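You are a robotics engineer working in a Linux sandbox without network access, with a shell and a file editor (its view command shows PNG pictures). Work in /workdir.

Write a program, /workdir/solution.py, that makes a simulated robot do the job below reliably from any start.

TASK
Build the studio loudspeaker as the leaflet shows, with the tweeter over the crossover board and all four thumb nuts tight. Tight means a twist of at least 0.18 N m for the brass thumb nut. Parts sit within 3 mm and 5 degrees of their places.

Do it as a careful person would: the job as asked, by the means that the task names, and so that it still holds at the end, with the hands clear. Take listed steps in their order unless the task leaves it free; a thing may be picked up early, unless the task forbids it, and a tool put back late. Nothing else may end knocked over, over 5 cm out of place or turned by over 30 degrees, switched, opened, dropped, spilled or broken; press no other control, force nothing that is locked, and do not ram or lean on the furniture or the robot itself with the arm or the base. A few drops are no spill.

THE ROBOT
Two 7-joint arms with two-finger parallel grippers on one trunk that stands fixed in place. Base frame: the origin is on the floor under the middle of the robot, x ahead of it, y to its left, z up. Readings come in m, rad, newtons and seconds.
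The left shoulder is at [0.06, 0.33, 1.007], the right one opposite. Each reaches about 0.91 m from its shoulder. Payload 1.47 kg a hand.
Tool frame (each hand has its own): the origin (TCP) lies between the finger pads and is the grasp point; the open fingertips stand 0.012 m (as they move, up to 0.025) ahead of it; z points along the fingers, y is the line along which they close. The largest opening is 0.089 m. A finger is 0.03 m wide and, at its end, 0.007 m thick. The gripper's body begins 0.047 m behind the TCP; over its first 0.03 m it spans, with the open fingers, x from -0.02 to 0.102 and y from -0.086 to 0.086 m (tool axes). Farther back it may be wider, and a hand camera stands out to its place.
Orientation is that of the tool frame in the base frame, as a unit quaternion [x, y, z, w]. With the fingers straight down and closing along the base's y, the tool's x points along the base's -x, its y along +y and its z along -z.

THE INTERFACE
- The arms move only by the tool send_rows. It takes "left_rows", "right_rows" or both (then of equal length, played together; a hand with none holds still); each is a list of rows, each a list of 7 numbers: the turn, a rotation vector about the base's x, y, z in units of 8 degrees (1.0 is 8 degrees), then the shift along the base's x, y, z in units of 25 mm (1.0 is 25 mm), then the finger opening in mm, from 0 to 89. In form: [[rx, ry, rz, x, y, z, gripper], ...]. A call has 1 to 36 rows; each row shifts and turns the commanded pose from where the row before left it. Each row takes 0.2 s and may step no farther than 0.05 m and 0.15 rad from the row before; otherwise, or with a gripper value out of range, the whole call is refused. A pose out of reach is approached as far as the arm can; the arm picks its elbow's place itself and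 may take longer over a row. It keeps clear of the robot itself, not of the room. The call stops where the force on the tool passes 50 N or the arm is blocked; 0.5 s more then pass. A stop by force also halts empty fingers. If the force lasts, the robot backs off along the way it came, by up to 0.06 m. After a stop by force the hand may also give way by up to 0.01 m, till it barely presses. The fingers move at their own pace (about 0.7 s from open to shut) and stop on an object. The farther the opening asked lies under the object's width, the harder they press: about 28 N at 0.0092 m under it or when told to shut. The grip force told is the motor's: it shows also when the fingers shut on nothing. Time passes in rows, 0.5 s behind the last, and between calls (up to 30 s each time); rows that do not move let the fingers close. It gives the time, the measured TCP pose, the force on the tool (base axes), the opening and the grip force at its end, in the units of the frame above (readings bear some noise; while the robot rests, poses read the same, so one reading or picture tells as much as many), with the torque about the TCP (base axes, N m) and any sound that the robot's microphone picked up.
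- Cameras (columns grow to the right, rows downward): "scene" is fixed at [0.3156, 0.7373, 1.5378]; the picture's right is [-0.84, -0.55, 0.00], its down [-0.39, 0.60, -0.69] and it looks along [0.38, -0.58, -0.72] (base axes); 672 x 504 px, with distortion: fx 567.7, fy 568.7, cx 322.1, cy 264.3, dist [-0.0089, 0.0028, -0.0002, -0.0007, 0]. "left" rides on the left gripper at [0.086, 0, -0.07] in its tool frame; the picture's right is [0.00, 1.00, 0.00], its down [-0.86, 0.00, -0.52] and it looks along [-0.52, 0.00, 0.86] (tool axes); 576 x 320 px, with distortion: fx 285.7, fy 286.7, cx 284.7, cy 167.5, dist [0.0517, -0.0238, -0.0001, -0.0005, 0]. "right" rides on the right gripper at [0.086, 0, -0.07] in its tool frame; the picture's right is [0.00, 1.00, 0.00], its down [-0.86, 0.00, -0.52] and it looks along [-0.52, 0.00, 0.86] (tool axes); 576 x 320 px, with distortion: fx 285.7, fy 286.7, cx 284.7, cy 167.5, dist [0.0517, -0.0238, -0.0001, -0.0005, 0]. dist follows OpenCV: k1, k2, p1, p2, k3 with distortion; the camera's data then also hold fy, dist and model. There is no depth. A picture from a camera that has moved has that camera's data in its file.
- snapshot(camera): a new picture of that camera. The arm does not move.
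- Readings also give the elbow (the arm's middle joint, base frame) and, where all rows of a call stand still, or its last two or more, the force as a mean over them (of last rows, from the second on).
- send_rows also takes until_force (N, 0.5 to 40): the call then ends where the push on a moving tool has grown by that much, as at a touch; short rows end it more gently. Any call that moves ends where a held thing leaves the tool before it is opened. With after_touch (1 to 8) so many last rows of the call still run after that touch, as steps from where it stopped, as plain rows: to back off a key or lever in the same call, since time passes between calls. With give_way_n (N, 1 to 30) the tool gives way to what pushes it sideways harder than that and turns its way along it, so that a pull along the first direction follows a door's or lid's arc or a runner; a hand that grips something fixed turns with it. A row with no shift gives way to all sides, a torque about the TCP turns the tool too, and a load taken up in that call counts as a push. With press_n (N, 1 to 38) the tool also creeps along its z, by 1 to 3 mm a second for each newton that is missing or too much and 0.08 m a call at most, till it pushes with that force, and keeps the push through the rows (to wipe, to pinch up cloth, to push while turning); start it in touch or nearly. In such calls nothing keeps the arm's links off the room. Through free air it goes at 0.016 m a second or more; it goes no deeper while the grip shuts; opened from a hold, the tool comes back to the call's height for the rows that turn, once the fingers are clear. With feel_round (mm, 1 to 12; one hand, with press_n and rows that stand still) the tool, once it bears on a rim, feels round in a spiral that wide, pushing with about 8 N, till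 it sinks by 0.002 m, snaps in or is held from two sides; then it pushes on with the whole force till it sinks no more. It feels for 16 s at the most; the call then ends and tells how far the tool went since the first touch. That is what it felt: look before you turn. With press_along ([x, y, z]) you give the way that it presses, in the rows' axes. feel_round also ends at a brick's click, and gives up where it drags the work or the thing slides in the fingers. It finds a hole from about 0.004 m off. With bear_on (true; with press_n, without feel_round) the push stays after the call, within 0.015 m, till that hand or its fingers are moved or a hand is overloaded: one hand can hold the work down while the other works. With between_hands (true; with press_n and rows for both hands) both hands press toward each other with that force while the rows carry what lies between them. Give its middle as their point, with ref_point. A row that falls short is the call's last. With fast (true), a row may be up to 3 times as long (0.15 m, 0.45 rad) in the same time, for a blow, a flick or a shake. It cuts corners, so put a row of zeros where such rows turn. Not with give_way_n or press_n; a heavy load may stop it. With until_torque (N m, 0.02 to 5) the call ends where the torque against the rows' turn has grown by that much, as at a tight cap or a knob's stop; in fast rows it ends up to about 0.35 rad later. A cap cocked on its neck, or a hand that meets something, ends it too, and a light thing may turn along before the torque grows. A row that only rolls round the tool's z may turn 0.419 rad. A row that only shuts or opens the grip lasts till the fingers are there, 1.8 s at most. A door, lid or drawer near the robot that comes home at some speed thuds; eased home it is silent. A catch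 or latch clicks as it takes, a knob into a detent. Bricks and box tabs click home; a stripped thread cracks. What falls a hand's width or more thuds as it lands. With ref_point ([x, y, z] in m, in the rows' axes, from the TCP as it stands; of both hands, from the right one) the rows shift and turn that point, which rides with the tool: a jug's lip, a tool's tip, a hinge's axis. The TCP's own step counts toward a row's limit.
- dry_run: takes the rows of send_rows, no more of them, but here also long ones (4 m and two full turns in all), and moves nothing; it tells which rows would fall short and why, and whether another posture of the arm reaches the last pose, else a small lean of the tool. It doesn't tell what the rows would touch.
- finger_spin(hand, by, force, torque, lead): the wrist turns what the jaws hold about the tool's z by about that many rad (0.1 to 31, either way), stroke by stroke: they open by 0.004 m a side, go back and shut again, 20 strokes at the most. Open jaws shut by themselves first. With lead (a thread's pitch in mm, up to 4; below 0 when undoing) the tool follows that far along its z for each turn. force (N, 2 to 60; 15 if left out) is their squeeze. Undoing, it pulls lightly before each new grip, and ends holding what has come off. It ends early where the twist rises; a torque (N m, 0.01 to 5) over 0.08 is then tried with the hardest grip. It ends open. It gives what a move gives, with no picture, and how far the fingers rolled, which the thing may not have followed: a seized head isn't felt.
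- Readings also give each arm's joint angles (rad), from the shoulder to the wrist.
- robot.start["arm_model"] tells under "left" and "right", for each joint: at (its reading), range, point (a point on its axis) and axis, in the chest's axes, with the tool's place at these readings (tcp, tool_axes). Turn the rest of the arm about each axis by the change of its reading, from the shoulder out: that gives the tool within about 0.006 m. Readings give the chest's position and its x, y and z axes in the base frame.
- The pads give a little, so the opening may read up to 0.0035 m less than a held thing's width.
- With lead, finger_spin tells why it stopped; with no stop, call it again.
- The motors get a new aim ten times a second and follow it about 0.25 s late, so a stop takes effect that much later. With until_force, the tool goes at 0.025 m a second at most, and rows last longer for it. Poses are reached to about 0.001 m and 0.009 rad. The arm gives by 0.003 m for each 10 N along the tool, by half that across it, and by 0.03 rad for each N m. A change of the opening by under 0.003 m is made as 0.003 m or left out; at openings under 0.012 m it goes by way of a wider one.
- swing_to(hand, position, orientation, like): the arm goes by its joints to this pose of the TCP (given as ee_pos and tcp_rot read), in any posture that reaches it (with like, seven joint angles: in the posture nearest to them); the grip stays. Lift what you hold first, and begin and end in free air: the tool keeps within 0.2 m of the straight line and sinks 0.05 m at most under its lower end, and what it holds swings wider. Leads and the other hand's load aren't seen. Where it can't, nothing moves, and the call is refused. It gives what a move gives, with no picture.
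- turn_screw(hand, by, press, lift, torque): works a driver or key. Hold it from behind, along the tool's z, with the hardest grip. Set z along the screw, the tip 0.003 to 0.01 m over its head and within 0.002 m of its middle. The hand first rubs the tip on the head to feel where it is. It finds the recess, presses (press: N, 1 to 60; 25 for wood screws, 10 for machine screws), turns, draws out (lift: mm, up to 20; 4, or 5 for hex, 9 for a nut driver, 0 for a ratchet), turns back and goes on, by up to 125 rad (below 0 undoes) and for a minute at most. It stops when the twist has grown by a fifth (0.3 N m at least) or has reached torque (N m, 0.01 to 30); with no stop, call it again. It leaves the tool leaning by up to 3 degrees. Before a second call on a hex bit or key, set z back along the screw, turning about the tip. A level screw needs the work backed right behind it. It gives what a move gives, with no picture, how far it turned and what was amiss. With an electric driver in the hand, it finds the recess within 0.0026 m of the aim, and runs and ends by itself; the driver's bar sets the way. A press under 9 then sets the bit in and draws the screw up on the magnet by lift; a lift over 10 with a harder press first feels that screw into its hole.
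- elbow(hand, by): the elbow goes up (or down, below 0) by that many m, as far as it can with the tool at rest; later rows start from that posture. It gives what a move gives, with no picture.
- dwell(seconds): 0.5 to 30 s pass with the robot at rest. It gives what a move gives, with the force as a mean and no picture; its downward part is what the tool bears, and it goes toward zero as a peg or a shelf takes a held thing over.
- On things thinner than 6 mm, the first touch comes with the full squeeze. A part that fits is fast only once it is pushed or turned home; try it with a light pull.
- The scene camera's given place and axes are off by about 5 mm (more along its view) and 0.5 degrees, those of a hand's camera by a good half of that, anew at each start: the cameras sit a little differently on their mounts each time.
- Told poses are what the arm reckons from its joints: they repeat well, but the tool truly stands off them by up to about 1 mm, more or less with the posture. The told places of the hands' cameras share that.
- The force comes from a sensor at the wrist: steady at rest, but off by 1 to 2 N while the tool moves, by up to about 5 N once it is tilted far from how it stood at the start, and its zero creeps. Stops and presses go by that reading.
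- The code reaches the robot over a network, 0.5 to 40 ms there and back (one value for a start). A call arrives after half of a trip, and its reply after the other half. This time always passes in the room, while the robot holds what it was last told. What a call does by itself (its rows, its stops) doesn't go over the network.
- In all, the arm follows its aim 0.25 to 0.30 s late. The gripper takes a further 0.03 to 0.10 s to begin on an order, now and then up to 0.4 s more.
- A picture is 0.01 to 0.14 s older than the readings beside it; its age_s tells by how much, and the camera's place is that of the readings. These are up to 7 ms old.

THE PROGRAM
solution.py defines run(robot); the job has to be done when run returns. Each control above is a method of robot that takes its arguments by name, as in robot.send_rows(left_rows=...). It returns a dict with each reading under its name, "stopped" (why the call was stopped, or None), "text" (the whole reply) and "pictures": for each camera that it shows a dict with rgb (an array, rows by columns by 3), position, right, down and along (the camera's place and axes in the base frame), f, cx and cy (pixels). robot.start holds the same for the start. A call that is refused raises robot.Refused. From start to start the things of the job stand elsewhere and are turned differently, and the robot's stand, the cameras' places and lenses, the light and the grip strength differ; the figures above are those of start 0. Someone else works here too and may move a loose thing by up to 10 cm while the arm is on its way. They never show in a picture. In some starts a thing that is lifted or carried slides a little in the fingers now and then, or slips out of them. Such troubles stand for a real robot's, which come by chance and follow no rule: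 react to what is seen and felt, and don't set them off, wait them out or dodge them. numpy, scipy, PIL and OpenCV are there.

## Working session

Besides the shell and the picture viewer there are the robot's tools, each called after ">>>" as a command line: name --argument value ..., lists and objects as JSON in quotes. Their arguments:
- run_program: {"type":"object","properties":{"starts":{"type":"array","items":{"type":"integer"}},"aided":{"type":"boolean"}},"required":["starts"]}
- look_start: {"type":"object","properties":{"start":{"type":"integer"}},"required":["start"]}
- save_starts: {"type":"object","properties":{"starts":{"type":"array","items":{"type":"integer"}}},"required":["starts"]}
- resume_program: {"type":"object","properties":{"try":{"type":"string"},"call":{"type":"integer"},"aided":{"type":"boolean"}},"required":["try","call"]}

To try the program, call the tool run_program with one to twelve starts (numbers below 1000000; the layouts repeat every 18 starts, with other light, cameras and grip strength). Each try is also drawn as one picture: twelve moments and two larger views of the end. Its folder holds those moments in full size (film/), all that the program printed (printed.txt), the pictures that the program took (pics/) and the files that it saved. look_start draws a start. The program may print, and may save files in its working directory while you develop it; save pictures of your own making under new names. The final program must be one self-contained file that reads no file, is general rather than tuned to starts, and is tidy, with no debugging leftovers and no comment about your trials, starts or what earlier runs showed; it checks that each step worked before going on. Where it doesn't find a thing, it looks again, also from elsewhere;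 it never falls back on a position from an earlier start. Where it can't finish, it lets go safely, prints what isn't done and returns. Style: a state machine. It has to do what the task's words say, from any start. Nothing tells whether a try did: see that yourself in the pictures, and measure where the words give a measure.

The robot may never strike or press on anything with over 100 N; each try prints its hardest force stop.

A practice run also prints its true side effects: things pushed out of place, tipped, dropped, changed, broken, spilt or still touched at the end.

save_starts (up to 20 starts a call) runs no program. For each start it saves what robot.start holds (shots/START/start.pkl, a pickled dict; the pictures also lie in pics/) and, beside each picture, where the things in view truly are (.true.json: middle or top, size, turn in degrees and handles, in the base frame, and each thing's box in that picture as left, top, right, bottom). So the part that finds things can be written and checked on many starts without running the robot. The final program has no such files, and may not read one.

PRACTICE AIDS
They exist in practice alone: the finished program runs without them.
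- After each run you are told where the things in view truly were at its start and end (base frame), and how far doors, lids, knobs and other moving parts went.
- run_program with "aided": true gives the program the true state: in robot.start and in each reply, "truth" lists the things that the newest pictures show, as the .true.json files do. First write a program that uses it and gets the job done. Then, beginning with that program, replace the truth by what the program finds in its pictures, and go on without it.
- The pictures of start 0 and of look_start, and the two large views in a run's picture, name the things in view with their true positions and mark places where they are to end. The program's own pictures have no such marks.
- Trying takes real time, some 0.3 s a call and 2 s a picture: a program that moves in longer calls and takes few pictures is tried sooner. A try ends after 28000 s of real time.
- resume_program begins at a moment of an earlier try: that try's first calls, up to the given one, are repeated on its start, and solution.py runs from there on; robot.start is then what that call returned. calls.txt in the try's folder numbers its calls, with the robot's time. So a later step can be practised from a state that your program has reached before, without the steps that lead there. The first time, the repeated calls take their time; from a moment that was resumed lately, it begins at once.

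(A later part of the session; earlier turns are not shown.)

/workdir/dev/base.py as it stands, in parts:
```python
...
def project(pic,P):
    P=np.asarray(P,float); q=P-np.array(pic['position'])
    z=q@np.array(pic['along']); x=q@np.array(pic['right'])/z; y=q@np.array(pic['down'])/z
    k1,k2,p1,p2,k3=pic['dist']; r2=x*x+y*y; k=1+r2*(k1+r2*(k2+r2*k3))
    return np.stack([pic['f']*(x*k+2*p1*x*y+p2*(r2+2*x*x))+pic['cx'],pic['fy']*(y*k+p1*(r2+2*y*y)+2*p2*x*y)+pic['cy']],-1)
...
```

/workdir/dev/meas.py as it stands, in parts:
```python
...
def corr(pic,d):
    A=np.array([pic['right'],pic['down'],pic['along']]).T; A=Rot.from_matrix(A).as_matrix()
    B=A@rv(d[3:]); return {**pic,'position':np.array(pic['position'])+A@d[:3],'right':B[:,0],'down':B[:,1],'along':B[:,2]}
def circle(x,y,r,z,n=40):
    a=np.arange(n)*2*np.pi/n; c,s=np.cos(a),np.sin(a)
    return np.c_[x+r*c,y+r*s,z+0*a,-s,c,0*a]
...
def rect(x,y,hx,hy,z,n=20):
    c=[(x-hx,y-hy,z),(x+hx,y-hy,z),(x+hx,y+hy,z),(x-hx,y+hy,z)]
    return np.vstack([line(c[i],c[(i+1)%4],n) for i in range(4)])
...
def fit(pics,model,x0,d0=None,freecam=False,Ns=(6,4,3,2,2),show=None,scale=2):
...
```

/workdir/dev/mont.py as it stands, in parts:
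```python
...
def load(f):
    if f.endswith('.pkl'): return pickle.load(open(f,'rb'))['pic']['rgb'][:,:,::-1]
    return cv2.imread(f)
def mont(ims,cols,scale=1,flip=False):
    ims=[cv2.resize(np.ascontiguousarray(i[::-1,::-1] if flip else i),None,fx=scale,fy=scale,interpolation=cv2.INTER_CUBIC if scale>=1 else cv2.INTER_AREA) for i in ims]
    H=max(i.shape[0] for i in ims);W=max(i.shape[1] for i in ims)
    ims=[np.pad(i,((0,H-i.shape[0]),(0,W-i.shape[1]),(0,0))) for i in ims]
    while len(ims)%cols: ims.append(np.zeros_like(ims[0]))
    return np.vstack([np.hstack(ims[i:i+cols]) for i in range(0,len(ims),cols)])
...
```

View /workdir/my/a.png

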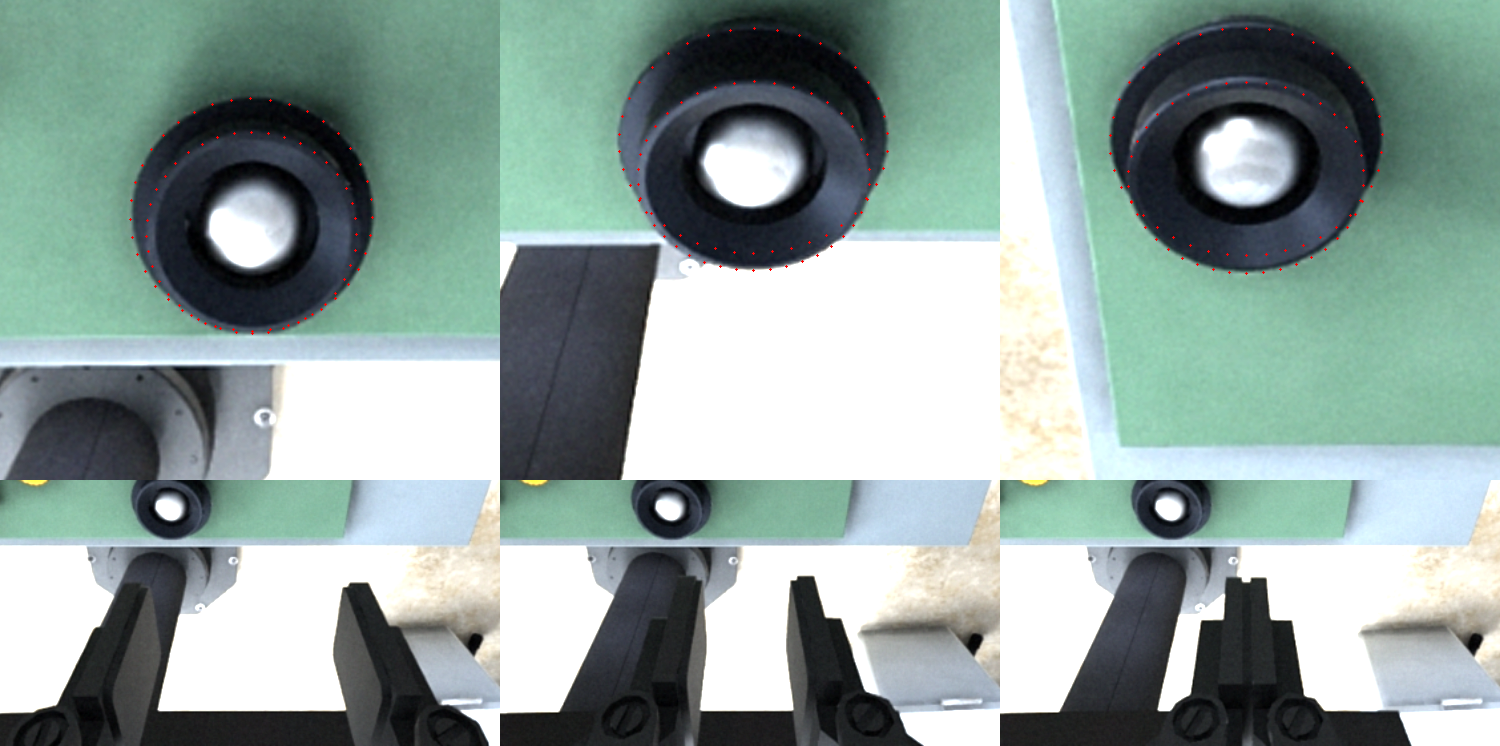

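```bash
cd /workdir; mkdir -p src; cat > src/10_geometry.py <<'EOF'
import itertools
from dataclasses import dataclass, field, replace

import cv2
import numpy as np
from scipy.optimize import least_squares
from scipy.spatial.transform import Rotation

MM = 0.001
DEG = np.pi / 180
UP = np.array([0.0, 0.0, 1.0])


class Trouble(Exception):
    """A step did not work out; the state machine decides what follows."""


# ------------------------------------------------------------------ geometry

def turn(vector):
    return Rotation.from_rotvec(vector).as_matrix()


def turn_vector(matrix):
    return Rotation.from_matrix(matrix).as_rotvec()


def wrap(angle, period=2 * np.pi):
    return (angle + period / 2) % period - period / 2


def bearing(vector):
    return np.arctan2(vector[1], vector[0])


def level(angle):
    return np.array([np.cos(angle), np.sin(angle), 0.0])


def norm(vector):
    return np.linalg.norm(vector, axis=-1)


@dataclass(frozen=True, eq=False)
class Pose:
    p: np.ndarray
    R: np.ndarray

    @staticmethod
    def flat(x, y, z, yaw=0.0):
        return Pose(np.array([x, y, z], float), turn(yaw * UP))

    def __matmul__(self, other):
        return Pose(self.p + self.R @ other.p, self.R @ other.R)

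    def inverse(self):
        return Pose(-self.R.T @ self.p, self.R.T)

    def apply(self, points):
        return np.asarray(points) @ self.R.T + self.p

    def local(self, points):
        return (np.asarray(points) - self.p) @ self.R

    def shifted(self, shift):
        return Pose(self.p + shift, self.R)

    def raised(self, height):
        return self.shifted(height * UP)

    def at_height(self, z):
        return self.raised(z - self.p[2])

    def nudged(self, change):
        """Shifted and turned about its own origin, both in the parent's axes."""
        return Pose(self.p + change[:3], turn(change[3:]) @ self.R)

    @property
    def yaw(self):
        return bearing(self.R[:, 0])

    @property
    def tilt(self):
        return np.arccos(np.clip(self.R[2, 2], -1, 1))


FINGERS_DOWN = np.diag([1.0, -1.0, -1.0])


def attitude(heading, lean=0.0, toward=0.0):
    """Tool axes with the camera on the side `heading` and the fingers leaning `toward`."""
    return turn(lean * level(toward - np.pi / 2)) @ turn(heading * UP) @ FINGERS_DOWN


def split_attitude(R):
    """The heading and the lean (as a turn vector) that make up these tool axes."""
    axis = np.cross(-UP, R[:, 2])
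    lean = axis / max(norm(axis), 1e-9) * np.arctan2(norm(axis), -R[2, 2])
    return bearing((turn(-lean) @ R)[:, 0]), lean
EOF
cat > src/20_hand.py <<'EOF'


# ----------------------------------------------------------------- the hands

ROW_TURN, ROW_SHIFT, ROWS_PER_CALL = 8 * DEG, 0.025, 36
WIDE_OPEN = 0.089
CAMERA_MOUNT = np.array([0.086, 0.0, -0.07])
CAMERA_TILT = 31.2 * DEG
WRIST_BACK, WRIST_ASIDE, WRIST_REACH, WRIST_FOLD = 0.247, 0.076, 0.638, 0.30
WRIST_ROLL = 140 * DEG
ELBOW_UP = [0.0, -0.2, 0.0, 2.0, 0.0, 1.33, 0.0]


def tip_ahead(opening):
    """How far the fingertips stand ahead of the TCP: they swing on 55 mm links."""
    return np.sqrt(0.055 ** 2 - (opening / 2 - 0.009) ** 2) - 0.030


class Hand:
    """One arm: tracks its commanded pose and turns pose targets into rows."""

    def __init__(self, robot, side):
        self.robot, self.side = robot, side
        self.sign = 1 if side == "left" else -1
        self.shoulder = np.add(robot.start["arm_model"][side]["point"][0], robot.start["chest position"])
        self.home = Pose(np.array([0.48, self.shoulder[1] + 0.10 * self.sign, 1.04]), FINGERS_DOWN)
        self.readings = {}
        self.mount_error = np.zeros(6)
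        self.board_z = None
        self.note(robot.start)
        self.aim, self.opening_aim = self.pose, self.opening

    def note(self, reply):
        prefix = self.side + "_"
        self.readings.update({k[len(prefix):]: v for k, v in reply.items() if k.startswith(prefix)})
        return reply

    @property
    def pose(self):
        return Pose(np.array(self.readings["ee_pos"]), Rotation.from_quat(self.readings["tcp_rot"]).as_matrix())

    @property
    def opening(self):
        return self.readings["opening"]

    @property
    def force(self):
        return np.array(self.readings["ft_force"])

    def roll(self, pose):
        """The wrist's turn at this pose, from the middle of its range."""
        return wrap(split_attitude(pose.R)[0] - bearing(pose.p - self.shoulder))

    def spare_reach(self, pose):
        """How much farther the arm could stretch at this pose; below zero it can't take it."""
        flange = pose.p - WRIST_BACK * pose.R[:, 2] - self.shoulder
        along = flange @ pose.R[:, 2]
        wrist = np.hypot(along, norm(flange - along * pose.R[:, 2]) - WRIST_ASIDE)
        return min(WRIST_REACH - wrist, wrist - WRIST_FOLD, 0.3 * (WRIST_ROLL - abs(self.roll(pose))))

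    def path(self, start, end, speed, spin):
        """Poses for one row each: eased, and turning the way that the wrist allows."""
        ends = [(bearing(pose.p - self.shoulder) + self.roll(pose), split_attitude(pose.R)[1]) for pose in (start, end)]
        (heading, lean), (to_heading, to_lean) = ends
        angle = np.hypot(to_heading - heading, norm(to_lean - lean))
        count = int(np.ceil(max(norm(end.p - start.p) / speed, angle / spin, 0.01)))
        steps = np.array([0.5] + [1.0] * (count - 1) + [0.5]) if count > 1 else np.ones(1)
        return [Pose(start.p + s * (end.p - start.p),
                     turn(lean + s * (to_lean - lean)) @ attitude(heading + s * (to_heading - heading)))
                for s in np.cumsum(steps) / steps.sum()]

    def play(self, poses, **options):
        """Sends one row for each pose. Returns why it was stopped, if it was."""
        for first in range(0, len(poses), ROWS_PER_CALL):
            rows = []
            for pose in poses[first:first + ROWS_PER_CALL]:
                rows.append([*(turn_vector(pose.R @ self.aim.R.T) / ROW_TURN).tolist(),
                             *((pose.p - self.aim.p) / ROW_SHIFT).tolist(),
                             float(np.clip(self.opening_aim / MM, 0, 89))])
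                self.aim = pose
            reply = self.note(self.robot.send_rows(**{self.side + "_rows": rows}, **options))
            if reply["stopped"] or "press_n" in options or "give_way_n" in options:
                self.aim = self.pose
                return reply["stopped"]
        return None

    def move(self, *targets, speed=0.04, spin=0.12, **options):
        poses, start = [], self.aim
        for target in targets:
            poses += self.path(start, target, speed, spin)
            start = target
        return self.play(poses, **options)

    def go(self, *targets, **options):
        """A move through free air, which has to arrive."""
        stopped = self.move(*targets, **options)
        miss, twist = self.pose.p - self.aim.p, turn_vector(self.pose.R @ self.aim.R.T)
        if stopped or norm(miss) > 6 * MM or norm(twist) > 3 * DEG:
            self.aim = self.pose
            raise Trouble(f"the {self.side} arm did not get where it was sent ({stopped or 'it fell short'})")
        self.aim = self.aim.nudged(0.25 * np.r_[miss, twist])

    def settle(self, target, within=0.4 * MM, **options):
        """Goes to the target and corrects until the reading agrees with it."""
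        self.go(target, **options)
        for attempt in range(6):
            miss = np.r_[target.p - self.pose.p, turn_vector(target.R @ self.pose.R.T)]
            if norm(miss[:2]) < within * (1 + attempt / 6) and norm(miss[3:]) < 0.4 * DEG:
                return
            self.play([self.aim.nudged(0.7 * miss).raised(2 * MM), self.aim.nudged(0.7 * miss)])

    def set_opening(self, opening):
        self.opening_aim = opening
        self.play([self.aim])

    def swing_home(self):
        """Takes the elbow-up posture, with the wrist in the middle of its range."""
        quaternion = Rotation.from_matrix(self.home.R).as_quat()
        self.note(self.robot.swing_to(hand=self.side, position=self.home.p.tolist(),
                                      orientation=quaternion.tolist(), like=ELBOW_UP))
        self.aim = self.pose

    def picture(self):
        reply = self.note(self.robot.snapshot(camera=self.side))
        return Picture(reply["pictures"][self.side], self)
EOF
cat > dev/gather.py <<'EOF'
import pickle
class Picture:
    log=[]
    def __init__(s,data,hand):
        Picture.log.append(dict(data=data,side=hand.side,p=hand.pose.p,R=hand.pose.R,opening=hand.opening,tag=Picture.tag))
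def run(robot):
    H={s:Hand(robot,s) for s in ('left','right')}
    truth=robot.start['truth']
    y0=[t for t in truth if 'face plate' in t['name']][0]['centre'][1]+0.275
    for h in H.values(): h.swing_home()
    down=attitude(0,CAMERA_TILT,0)
    try:
      for h in H.values():
        h.opening_aim=0.003
        Picture.tag='survey'
        for y in (0.44,0.15):
            h.go(Pose(np.array([0.63,y*h.sign,1.02]),down)); h.picture()
        Picture.tag='behind'
        h.go(Pose(np.array([0.78,y0+0.09*h.sign,0.97]),attitude(0,38*DEG,-15*DEG*h.sign))); h.picture()
        if h.sign*y0>=0:
            Picture.tag='behind2'
            h.go(Pose(np.array([0.83,y0,0.90]),attitude(-20*DEG*h.sign,42*DEG,-20*DEG*h.sign))); h.picture()
            h.go(h.aim.at_height(0.97).shifted(np.array([-0.05,0,0])))
        h.go(h.home)
    except Trouble as e: print(e,h.pose.p,h.readings['joint angles'])
    pickle.dump(Picture.log,open('log.pkl','wb'))
EOF
cat src/10_geometry.py src/20_hand.py dev/gather.py > solution.py
```

```text
(no output)
```

>>> run_program --starts '[2,6,8,17]' --aided true

```text
start 2: the program ran to its end; ended at 29 s after 19 calls; force stops 0; side effects: none; picture: runs/006_start2/film.png
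truly, at the start (base frame, m): crossover board middle [0.583, -0.094, 0.769], turned 168.0 degrees; damping block middle [0.587, -0.244, 0.767], turned -62.0 degrees; baffle board middle [0.735, 0.245, 0.774], turned -90.0 degrees; woofer middle [0.527, 0.392, 0.784], turned -106.0 degrees; tweeter middle [0.579, -0.451, 0.769], turned -84.0 degrees; bass port tube middle [0.488, -0.051, 0.78], turned -11.0 degrees; loudspeaker face plate middle [0.735, -0.305, 0.772], turned -90.0 degrees; brass thumb nut middle [0.542, 0.025, 0.761], turned -63.0 degrees; brass thumb nut middle [0.483, -0.235, 0.761], turned -159.0 degrees; brass thumb nut middle [0.492, -0.191, 0.761], turned 8.0 degrees; loudspeaker kit board middle [0.655, -0.03, 0.754], turned -90.0 degrees; loudspeaker cabinet middle [0.717, -0.03, 0.814], turned -90.0 degrees
truly, at the end (base frame, m): crossover board middle [0.583, -0.094, 0.769], turned 168.0 degrees; damping block middle [0.587, -0.244, 0.767], turned -62.0 degrees; baffle board middle [0.735, 0.245, 0.774], turned -90.0 degrees; woofer middle [0.527, 0.392, 0.784], turned -106.0 degrees; tweeter middle [0.579, -0.451, 0.769], turned -84.0 degrees; bass port tube middle [0.488, -0.051, 0.78], turned -11.0 degrees; loudspeaker face plate middle [0.735, -0.305, 0.772], turned -90.0 degrees; brass thumb nut middle [0.542, 0.025, 0.761], turned -63.0 degrees; brass thumb nut middle [0.483, -0.235, 0.761], turned -159.0 degrees; brass thumb nut middle [0.492, -0.191, 0.761], turned 8.0 degrees

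start 6: the program ran to its end; ended at 30 s after 19 calls; force stops 0; side effects: none; picture: runs/006_start6/film.png
truly, at the start (base frame, m): crossover board middle [0.572, 0.241, 0.769], turned -40.0 degrees; damping block middle [0.603, -0.339, 0.767], turned -23.0 degrees; baffle board middle [0.735, 0.295, 0.774], turned -90.0 degrees; woofer middle [0.544, 0.448, 0.784], turned 119.0 degrees; tweeter middle [0.498, -0.348, 0.769], turned 123.0 degrees; bass port tube middle [0.52, 0.135, 0.78], turned -10.0 degrees; loudspeaker face plate middle [0.735, -0.255, 0.772], turned -90.0 degrees; brass thumb nut middle [0.867, 0.048, 0.749], turned -158.0 degrees; brass thumb nut middle [0.523, -0.125, 0.761], turned -99.0 degrees; brass thumb nut middle [0.489, -0.036, 0.761], turned -159.0 degrees; brass thumb nut middle [0.483, -0.249, 0.761], turned 132.0 degrees; loudspeaker kit board middle [0.655, 0.02, 0.754], turned -90.0 degrees; loudspeaker cabinet middle [0.717, 0.02, 0.814], turned -90.0 degrees
truly, at the end (base frame, m): damping block middle [0.603, -0.339, 0.767], turned -23.0 degrees; woofer middle [0.544, 0.448, 0.784], turned 119.0 degrees; tweeter middle [0.498, -0.348, 0.769], turned 123.0 degrees; loudspeaker face plate middle [0.735, -0.255, 0.772], turned -90.0 degrees; brass thumb nut middle [0.867, 0.048, 0.749], turned -158.0 degrees; brass thumb nut middle [0.523, -0.125, 0.761], turned -99.0 degrees; brass thumb nut middle [0.483, -0.249, 0.761], turned 132.0 degrees

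start 8: the program ran to its end; ended at 30 s after 19 calls; force stops 0; side effects: none; picture: runs/006_start8/film.png
truly, at the start (base frame, m): crossover board middle [0.509, 0.29, 0.769], turned 169.0 degrees; damping block middle [0.53, -0.246, 0.767], turned 157.0 degrees; baffle board middle [0.735, 0.345, 0.774], turned -90.0 degrees; woofer middle [0.565, 0.41, 0.784], turned -90.0 degrees; tweeter middle [0.522, -0.051, 0.769], turned 77.0 degrees; bass port tube middle [0.59, 0.043, 0.78], turned 78.0 degrees; loudspeaker face plate middle [0.735, -0.205, 0.772], turned -90.0 degrees; brass thumb nut middle [0.502, 0.143, 0.761], turned -25.0 degrees; brass thumb nut middle [0.615, -0.196, 0.761], turned 64.0 degrees; brass thumb nut middle [0.844, 0.045, 0.752], turned 86.0 degrees; brass thumb nut middle [0.526, 0.015, 0.761], turned 162.0 degrees; loudspeaker kit board middle [0.655, 0.07, 0.754], turned -90.0 degrees; loudspeaker cabinet middle [0.717, 0.07, 0.814], turned -90.0 degrees
truly, at the end (base frame, m): crossover board middle [0.509, 0.29, 0.769], turned 169.0 degrees; damping block middle [0.53, -0.246, 0.767], turned 157.0 degrees; baffle board middle [0.735, 0.345, 0.774], turned -90.0 degrees; woofer middle [0.565, 0.41, 0.784], turned -90.0 degrees; bass port tube middle [0.59, 0.043, 0.78], turned 78.0 degrees; loudspeaker face plate middle [0.735, -0.205, 0.772], turned -90.0 degrees; brass thumb nut middle [0.502, 0.143, 0.761], turned -25.0 degrees; brass thumb nut middle [0.615, -0.196, 0.761], turned 64.0 degrees; brass thumb nut middle [0.844, 0.045, 0.752], turned 86.0 degrees; brass thumb nut middle [0.526, 0.015, 0.761], turned 162.0 degrees

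start 17: the program ran to its end; ended at 28 s after 19 calls; force stops 0; side effects: none; picture: runs/006_start17/film.png
truly, at the start (base frame, m): crossover board middle [0.576, 0.249, 0.769], turned 158.0 degrees; damping block middle [0.515, 0.129, 0.767], turned -177.0 degrees; baffle board middle [0.735, 0.345, 0.774], turned -90.0 degrees; woofer middle [0.553, 0.49, 0.784], turned -5.0 degrees; tweeter middle [0.594, -0.288, 0.769], turned -135.0 degrees; bass port tube middle [0.601, 0.371, 0.78], turned 91.0 degrees; loudspeaker face plate middle [0.735, -0.205, 0.772], turned -90.0 degrees; brass thumb nut middle [0.62, -0.172, 0.761], turned 24.0 degrees; brass thumb nut middle [0.579, 0.13, 0.761], turned -170.0 degrees; brass thumb nut middle [0.502, -0.265, 0.761], turned 75.0 degrees
truly, at the end (base frame, m): crossover board middle [0.576, 0.249, 0.769], turned 158.0 degrees; damping block middle [0.515, 0.129, 0.767], turned -177.0 degrees; baffle board middle [0.735, 0.345, 0.774], turned -90.0 degrees; woofer middle [0.553, 0.49, 0.784], turned -5.0 degrees; tweeter middle [0.594, -0.288, 0.769], turned -135.0 degrees; bass port tube middle [0.601, 0.371, 0.78], turned 91.0 degrees; loudspeaker face plate middle [0.735, -0.205, 0.772], turned -90.0 degrees; brass thumb nut middle [0.815, 0.062, 0.761], turned 179.0 degrees; brass thumb nut middle [0.62, -0.172, 0.761], turned 24.0 degrees; brass thumb nut middle [0.579, 0.13, 0.761], turned -170.0 degrees; brass thumb nut middle [0.502, -0.265, 0.761], turned 75.0 degrees; effects pedal box middle [0.637, -0.72, 0.764], turned -94.0 degrees
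```

```bash
cd /workdir; cat runs/006_*/printed.txt; python3 -c "
import pickle,cv2
from dev.mont import mont
ims=[]
for s in (2,6,8,17):
    L=pickle.load(open(f'runs/006_start{s}/log.pkl','rb'))
    if s==2: ims+=[l['data']['rgb'][:,:,::-1] for l in L if l['tag'] in('survey','behind')][:5]
    ims+=[l['data']['rgb'][:,:,::-1] for l in L if l['tag']=='behind2']
cv2.imwrite('my/a.png',mont(ims,3,1))
"
```

```text
(no output)
```

View /workdir/my/a.png

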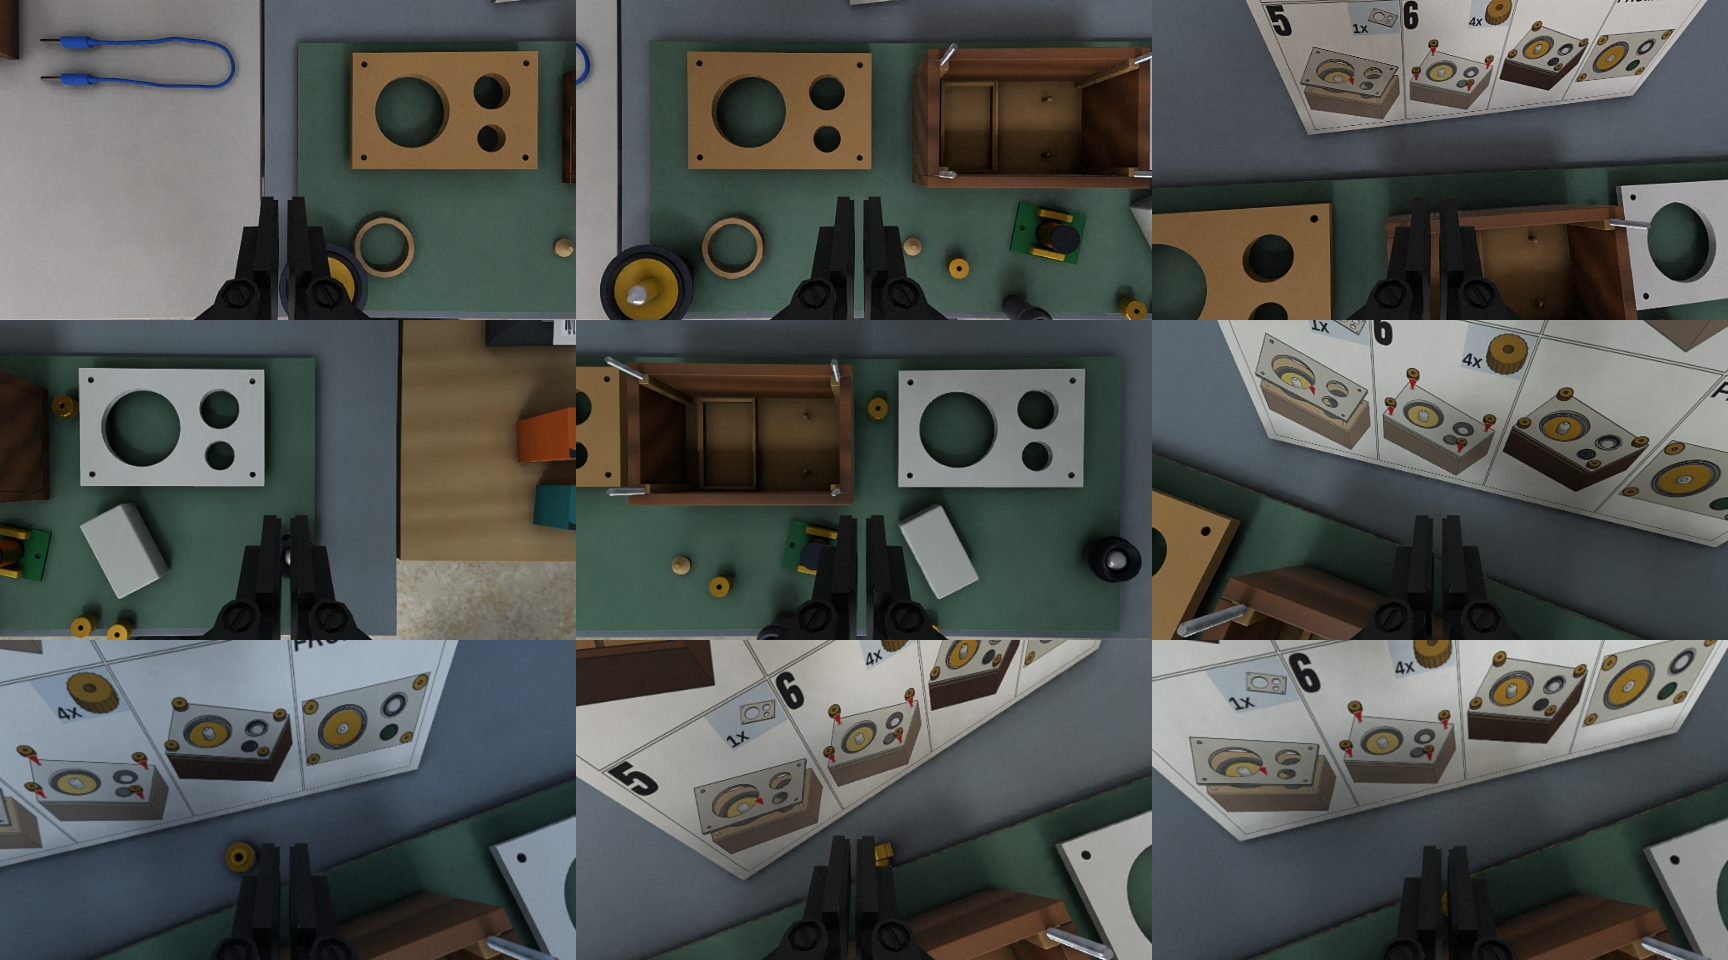

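```bash
cd /workdir; cat > dev/gather2.py <<'EOF'
import pickle
class Picture:
    log=[]
    def __init__(s,data,hand):
        Picture.log.append(dict(data=data,side=hand.side,p=hand.pose.p,R=hand.pose.R,opening=hand.opening,tag=Picture.tag))
def run(robot):
    h=Hand(robot,'left')
    truth=robot.start['truth']
    nut=np.array(max([t['centre'] for t in truth if 'nut' in t['name']]))
    baf=np.array([t for t in truth if 'baffle' in t['name']][0]['centre'])
    h.swing_home()
    try:
        Picture.tag='cal'
        for hd,ln in ((-90,0),(0,25),(0,0),(90,0)):
            h.go(Pose(baf+[-0.02,0,0.11],attitude(hd*DEG,ln*DEG,0))); h.picture()
        Picture.tag='nut'
        h.go(Pose(np.array([0.65,0.2,1.0]),attitude(0,30*DEG,0)))
        for hd,ln,dy in ((-20,48,0),(-70,48,-0.02),(30,48,0.02)):
            R=attitude(hd*DEG,ln*DEG,-20*DEG)
            p=Pose(np.array([0.85,nut[1]+dy,0.86]),R); print(h.spare_reach(p))
            h.go(p.raised(0.06).shifted(np.array([-0.02,0,0])),p); h.picture(); h.go(p.raised(0.06).shifted(np.array([-0.02,0,0])))
    except Trouble as e: print(e,h.pose.p,h.readings['joint angles'])
    pickle.dump(Picture.log,open('log.pkl','wb'))
EOF
cat src/10_geometry.py src/20_hand.py dev/gather2.py > solution.py
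```

```text
(no output)
```

>>> run_program --starts '[6,8]' --aided true

```text
start 6: the program ran to its end; ended at 34 s after 19 calls; force stops 0; side effects: none; picture: runs/007_start6/film.png
truly, at the start (base frame, m): crossover board middle [0.572, 0.241, 0.769], turned -40.0 degrees; damping block middle [0.603, -0.339, 0.767], turned -23.0 degrees; baffle board middle [0.735, 0.295, 0.774], turned -90.0 degrees; woofer middle [0.544, 0.448, 0.784], turned 119.0 degrees; tweeter middle [0.498, -0.348, 0.769], turned 123.0 degrees; bass port tube middle [0.52, 0.135, 0.78], turned -10.0 degrees; loudspeaker face plate middle [0.735, -0.255, 0.772], turned -90.0 degrees; brass thumb nut middle [0.867, 0.048, 0.749], turned -158.0 degrees; brass thumb nut middle [0.523, -0.125, 0.761], turned -99.0 degrees; brass thumb nut middle [0.489, -0.036, 0.761], turned -159.0 degrees; brass thumb nut middle [0.483, -0.249, 0.761], turned 132.0 degrees; loudspeaker kit board middle [0.655, 0.02, 0.754], turned -90.0 degrees; loudspeaker cabinet middle [0.717, 0.02, 0.814], turned -90.0 degrees
truly, at the end (base frame, m): crossover board middle [0.572, 0.241, 0.769], turned -40.0 degrees; damping block middle [0.603, -0.339, 0.767], turned -23.0 degrees; baffle board middle [0.735, 0.295, 0.774], turned -90.0 degrees; woofer middle [0.544, 0.448, 0.784], turned 119.0 degrees; tweeter middle [0.498, -0.348, 0.769], turned 123.0 degrees; bass port tube middle [0.52, 0.135, 0.78], turned -10.0 degrees; loudspeaker face plate middle [0.735, -0.255, 0.772], turned -90.0 degrees; brass thumb nut middle [0.867, 0.048, 0.749], turned -158.0 degrees; brass thumb nut middle [0.523, -0.125, 0.761], turned -99.0 degrees; brass thumb nut middle [0.489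, -0.036, 0.761], turned -159.0 degrees; brass thumb nut middle [0.483, -0.249, 0.761], turned 132.0 degrees; loudspeaker cabinet middle [0.717, 0.02, 0.814], turned -90.0 degrees; loudspeaker leaflet middle [1.007, 0.065, 0.873], turned -96.0 degrees; loudspeaker kit board middle [0.655, 0.02, 0.754], turned -90.0 degrees
0.03228501088871827
0.025351854519485184
0.03873028972578518

start 8: the program ran to its end; ended at 33 s after 19 calls; force stops 0; side effects: none; picture: runs/007_start8/film.png
truly, at the start (base frame, m): crossover board middle [0.509, 0.29, 0.769], turned 169.0 degrees; damping block middle [0.53, -0.246, 0.767], turned 157.0 degrees; baffle board middle [0.735, 0.345, 0.774], turned -90.0 degrees; woofer middle [0.565, 0.41, 0.784], turned -90.0 degrees; tweeter middle [0.522, -0.051, 0.769], turned 77.0 degrees; bass port tube middle [0.59, 0.043, 0.78], turned 78.0 degrees; loudspeaker face plate middle [0.735, -0.205, 0.772], turned -90.0 degrees; brass thumb nut middle [0.502, 0.143, 0.761], turned -25.0 degrees; brass thumb nut middle [0.615, -0.196, 0.761], turned 64.0 degrees; brass thumb nut middle [0.844, 0.045, 0.752], turned 86.0 degrees; brass thumb nut middle [0.526, 0.015, 0.761], turned 162.0 degrees; loudspeaker kit board middle [0.655, 0.07, 0.754], turned -90.0 degrees; loudspeaker cabinet middle [0.717, 0.07, 0.814], turned -90.0 degrees
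truly, at the end (base frame, m): crossover board middle [0.509, 0.29, 0.769], turned 169.0 degrees; damping block middle [0.53, -0.246, 0.767], turned 157.0 degrees; baffle board middle [0.735, 0.345, 0.774], turned -90.0 degrees; woofer middle [0.565, 0.41, 0.784], turned -90.0 degrees; tweeter middle [0.522, -0.051, 0.769], turned 77.0 degrees; bass port tube middle [0.59, 0.043, 0.78], turned 78.0 degrees; loudspeaker face plate middle [0.735, -0.205, 0.772], turned -90.0 degrees; brass thumb nut middle [0.502, 0.143, 0.761], turned -25.0 degrees; brass thumb nut middle [0.615, -0.196, 0.761], turned 64.0 degrees; brass thumb nut middle [0.844, 0.045, 0.752], turned 86.0 degrees; brass thumb nut middle [0.526, 0.015, 0.761], turned 162.0 degrees; loudspeaker cabinet middle [0.717, 0.07, 0.814], turned -90.0 degrees; loudspeaker leaflet middle [1.01, -0.014, 0.873], turned -76.0 degrees; loudspeaker kit board middle [0.655, 0.07, 0.754], turned -90.0 degrees
0.031463602159665593
0.02445663018417521
0.03798460459833308
```

```bash
cd /workdir; cat >> dev/meas.py <<'EOF'
def baffle_fixed(x):
    cx,cy,z=x
    return np.vstack([rect(cx,cy,0.07,0.11,z,30)]+[circle(cx+a*.056,cy+b*.096,.0036,z,12) for a in (-1,1) for b in (-1,1)]+[circle(cx,cy+.038,.0443,z,60),circle(cx+.023,cy-.056,.0217,z),circle(cx-.033,cy-.056,.0167,z)])
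EOF
python3 -c "
from dev.meas import *
from dev.mont import mont
ims=[]
for s,y,c in ((6,.295,[0.867,0.048,0.749]),(8,.345,[0.844,0.045,0.752])):
    Lg=pickle.load(open(f'runs/007_start{s}/log.pkl','rb'))
    d,x=fit([l['data'] for l in Lg if l['tag']=='cal'],baffle_fixed,[0.735,y,0.78],freecam=True,Ns=(10,8,6,4,3,2,2)); print(d*1000,x*1000)
    for l in Lg:
        if l['tag']=='nut':
            p=corr(l['data'],d); u=project(p,np.array(c)); dist=np.linalg.norm(p['position']-c); print(u,dist,'mm per big px',dist/285.7/6*1000,(p['position']-c)/dist)
            u=u.round().astype(int); ims.append(np.clip(p['rgb'][u[1]-32:u[1]+32,u[0]-32:u[0]+32,::-1]*1.6,0,255).astype('uint8'))
cv2.imwrite('my/a.png',mont(ims,3,6))
"
```

```text
median res 0.17 n 1008
[-0.1375 -0.3815  4.465   3.8494 -0.0687 -4.7433] [734.9633 296.0253 780.0937]
[277.3396 242.9631] 0.2172736440053953 mm per big px 0.12674929646797067 [-0.046  -0.0085  0.9989]
[344.3151 245.1538] 0.21570568431491488 mm per big px 0.12583460758074608 [-0.2368 -0.3507  0.906 ]
[224.5497 218.829 ] 0.2138558748910041 mm per big px 0.12475549812799214 [-0.0316  0.4     0.916 ]
median res 0.09 n 1027
[ 3.733   1.1817 -1.977  -3.5471 -3.8042 -8.4177] [734.8748 343.4676 779.4552]
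[281.3069 269.1753] 0.22013044173039562 mm per big px 0.12841584513498752 [ 0.0419 -0.0283  0.9987]
[362.7152 263.5418] 0.2128583707854332 mm per big px 0.12417359163775125 [-0.1608 -0.3692  0.9153]
[213.1095 245.5349] 0.21642525013738254 mm per big px 0.12625437529890476 [0.0664 0.3889 0.9189]
```

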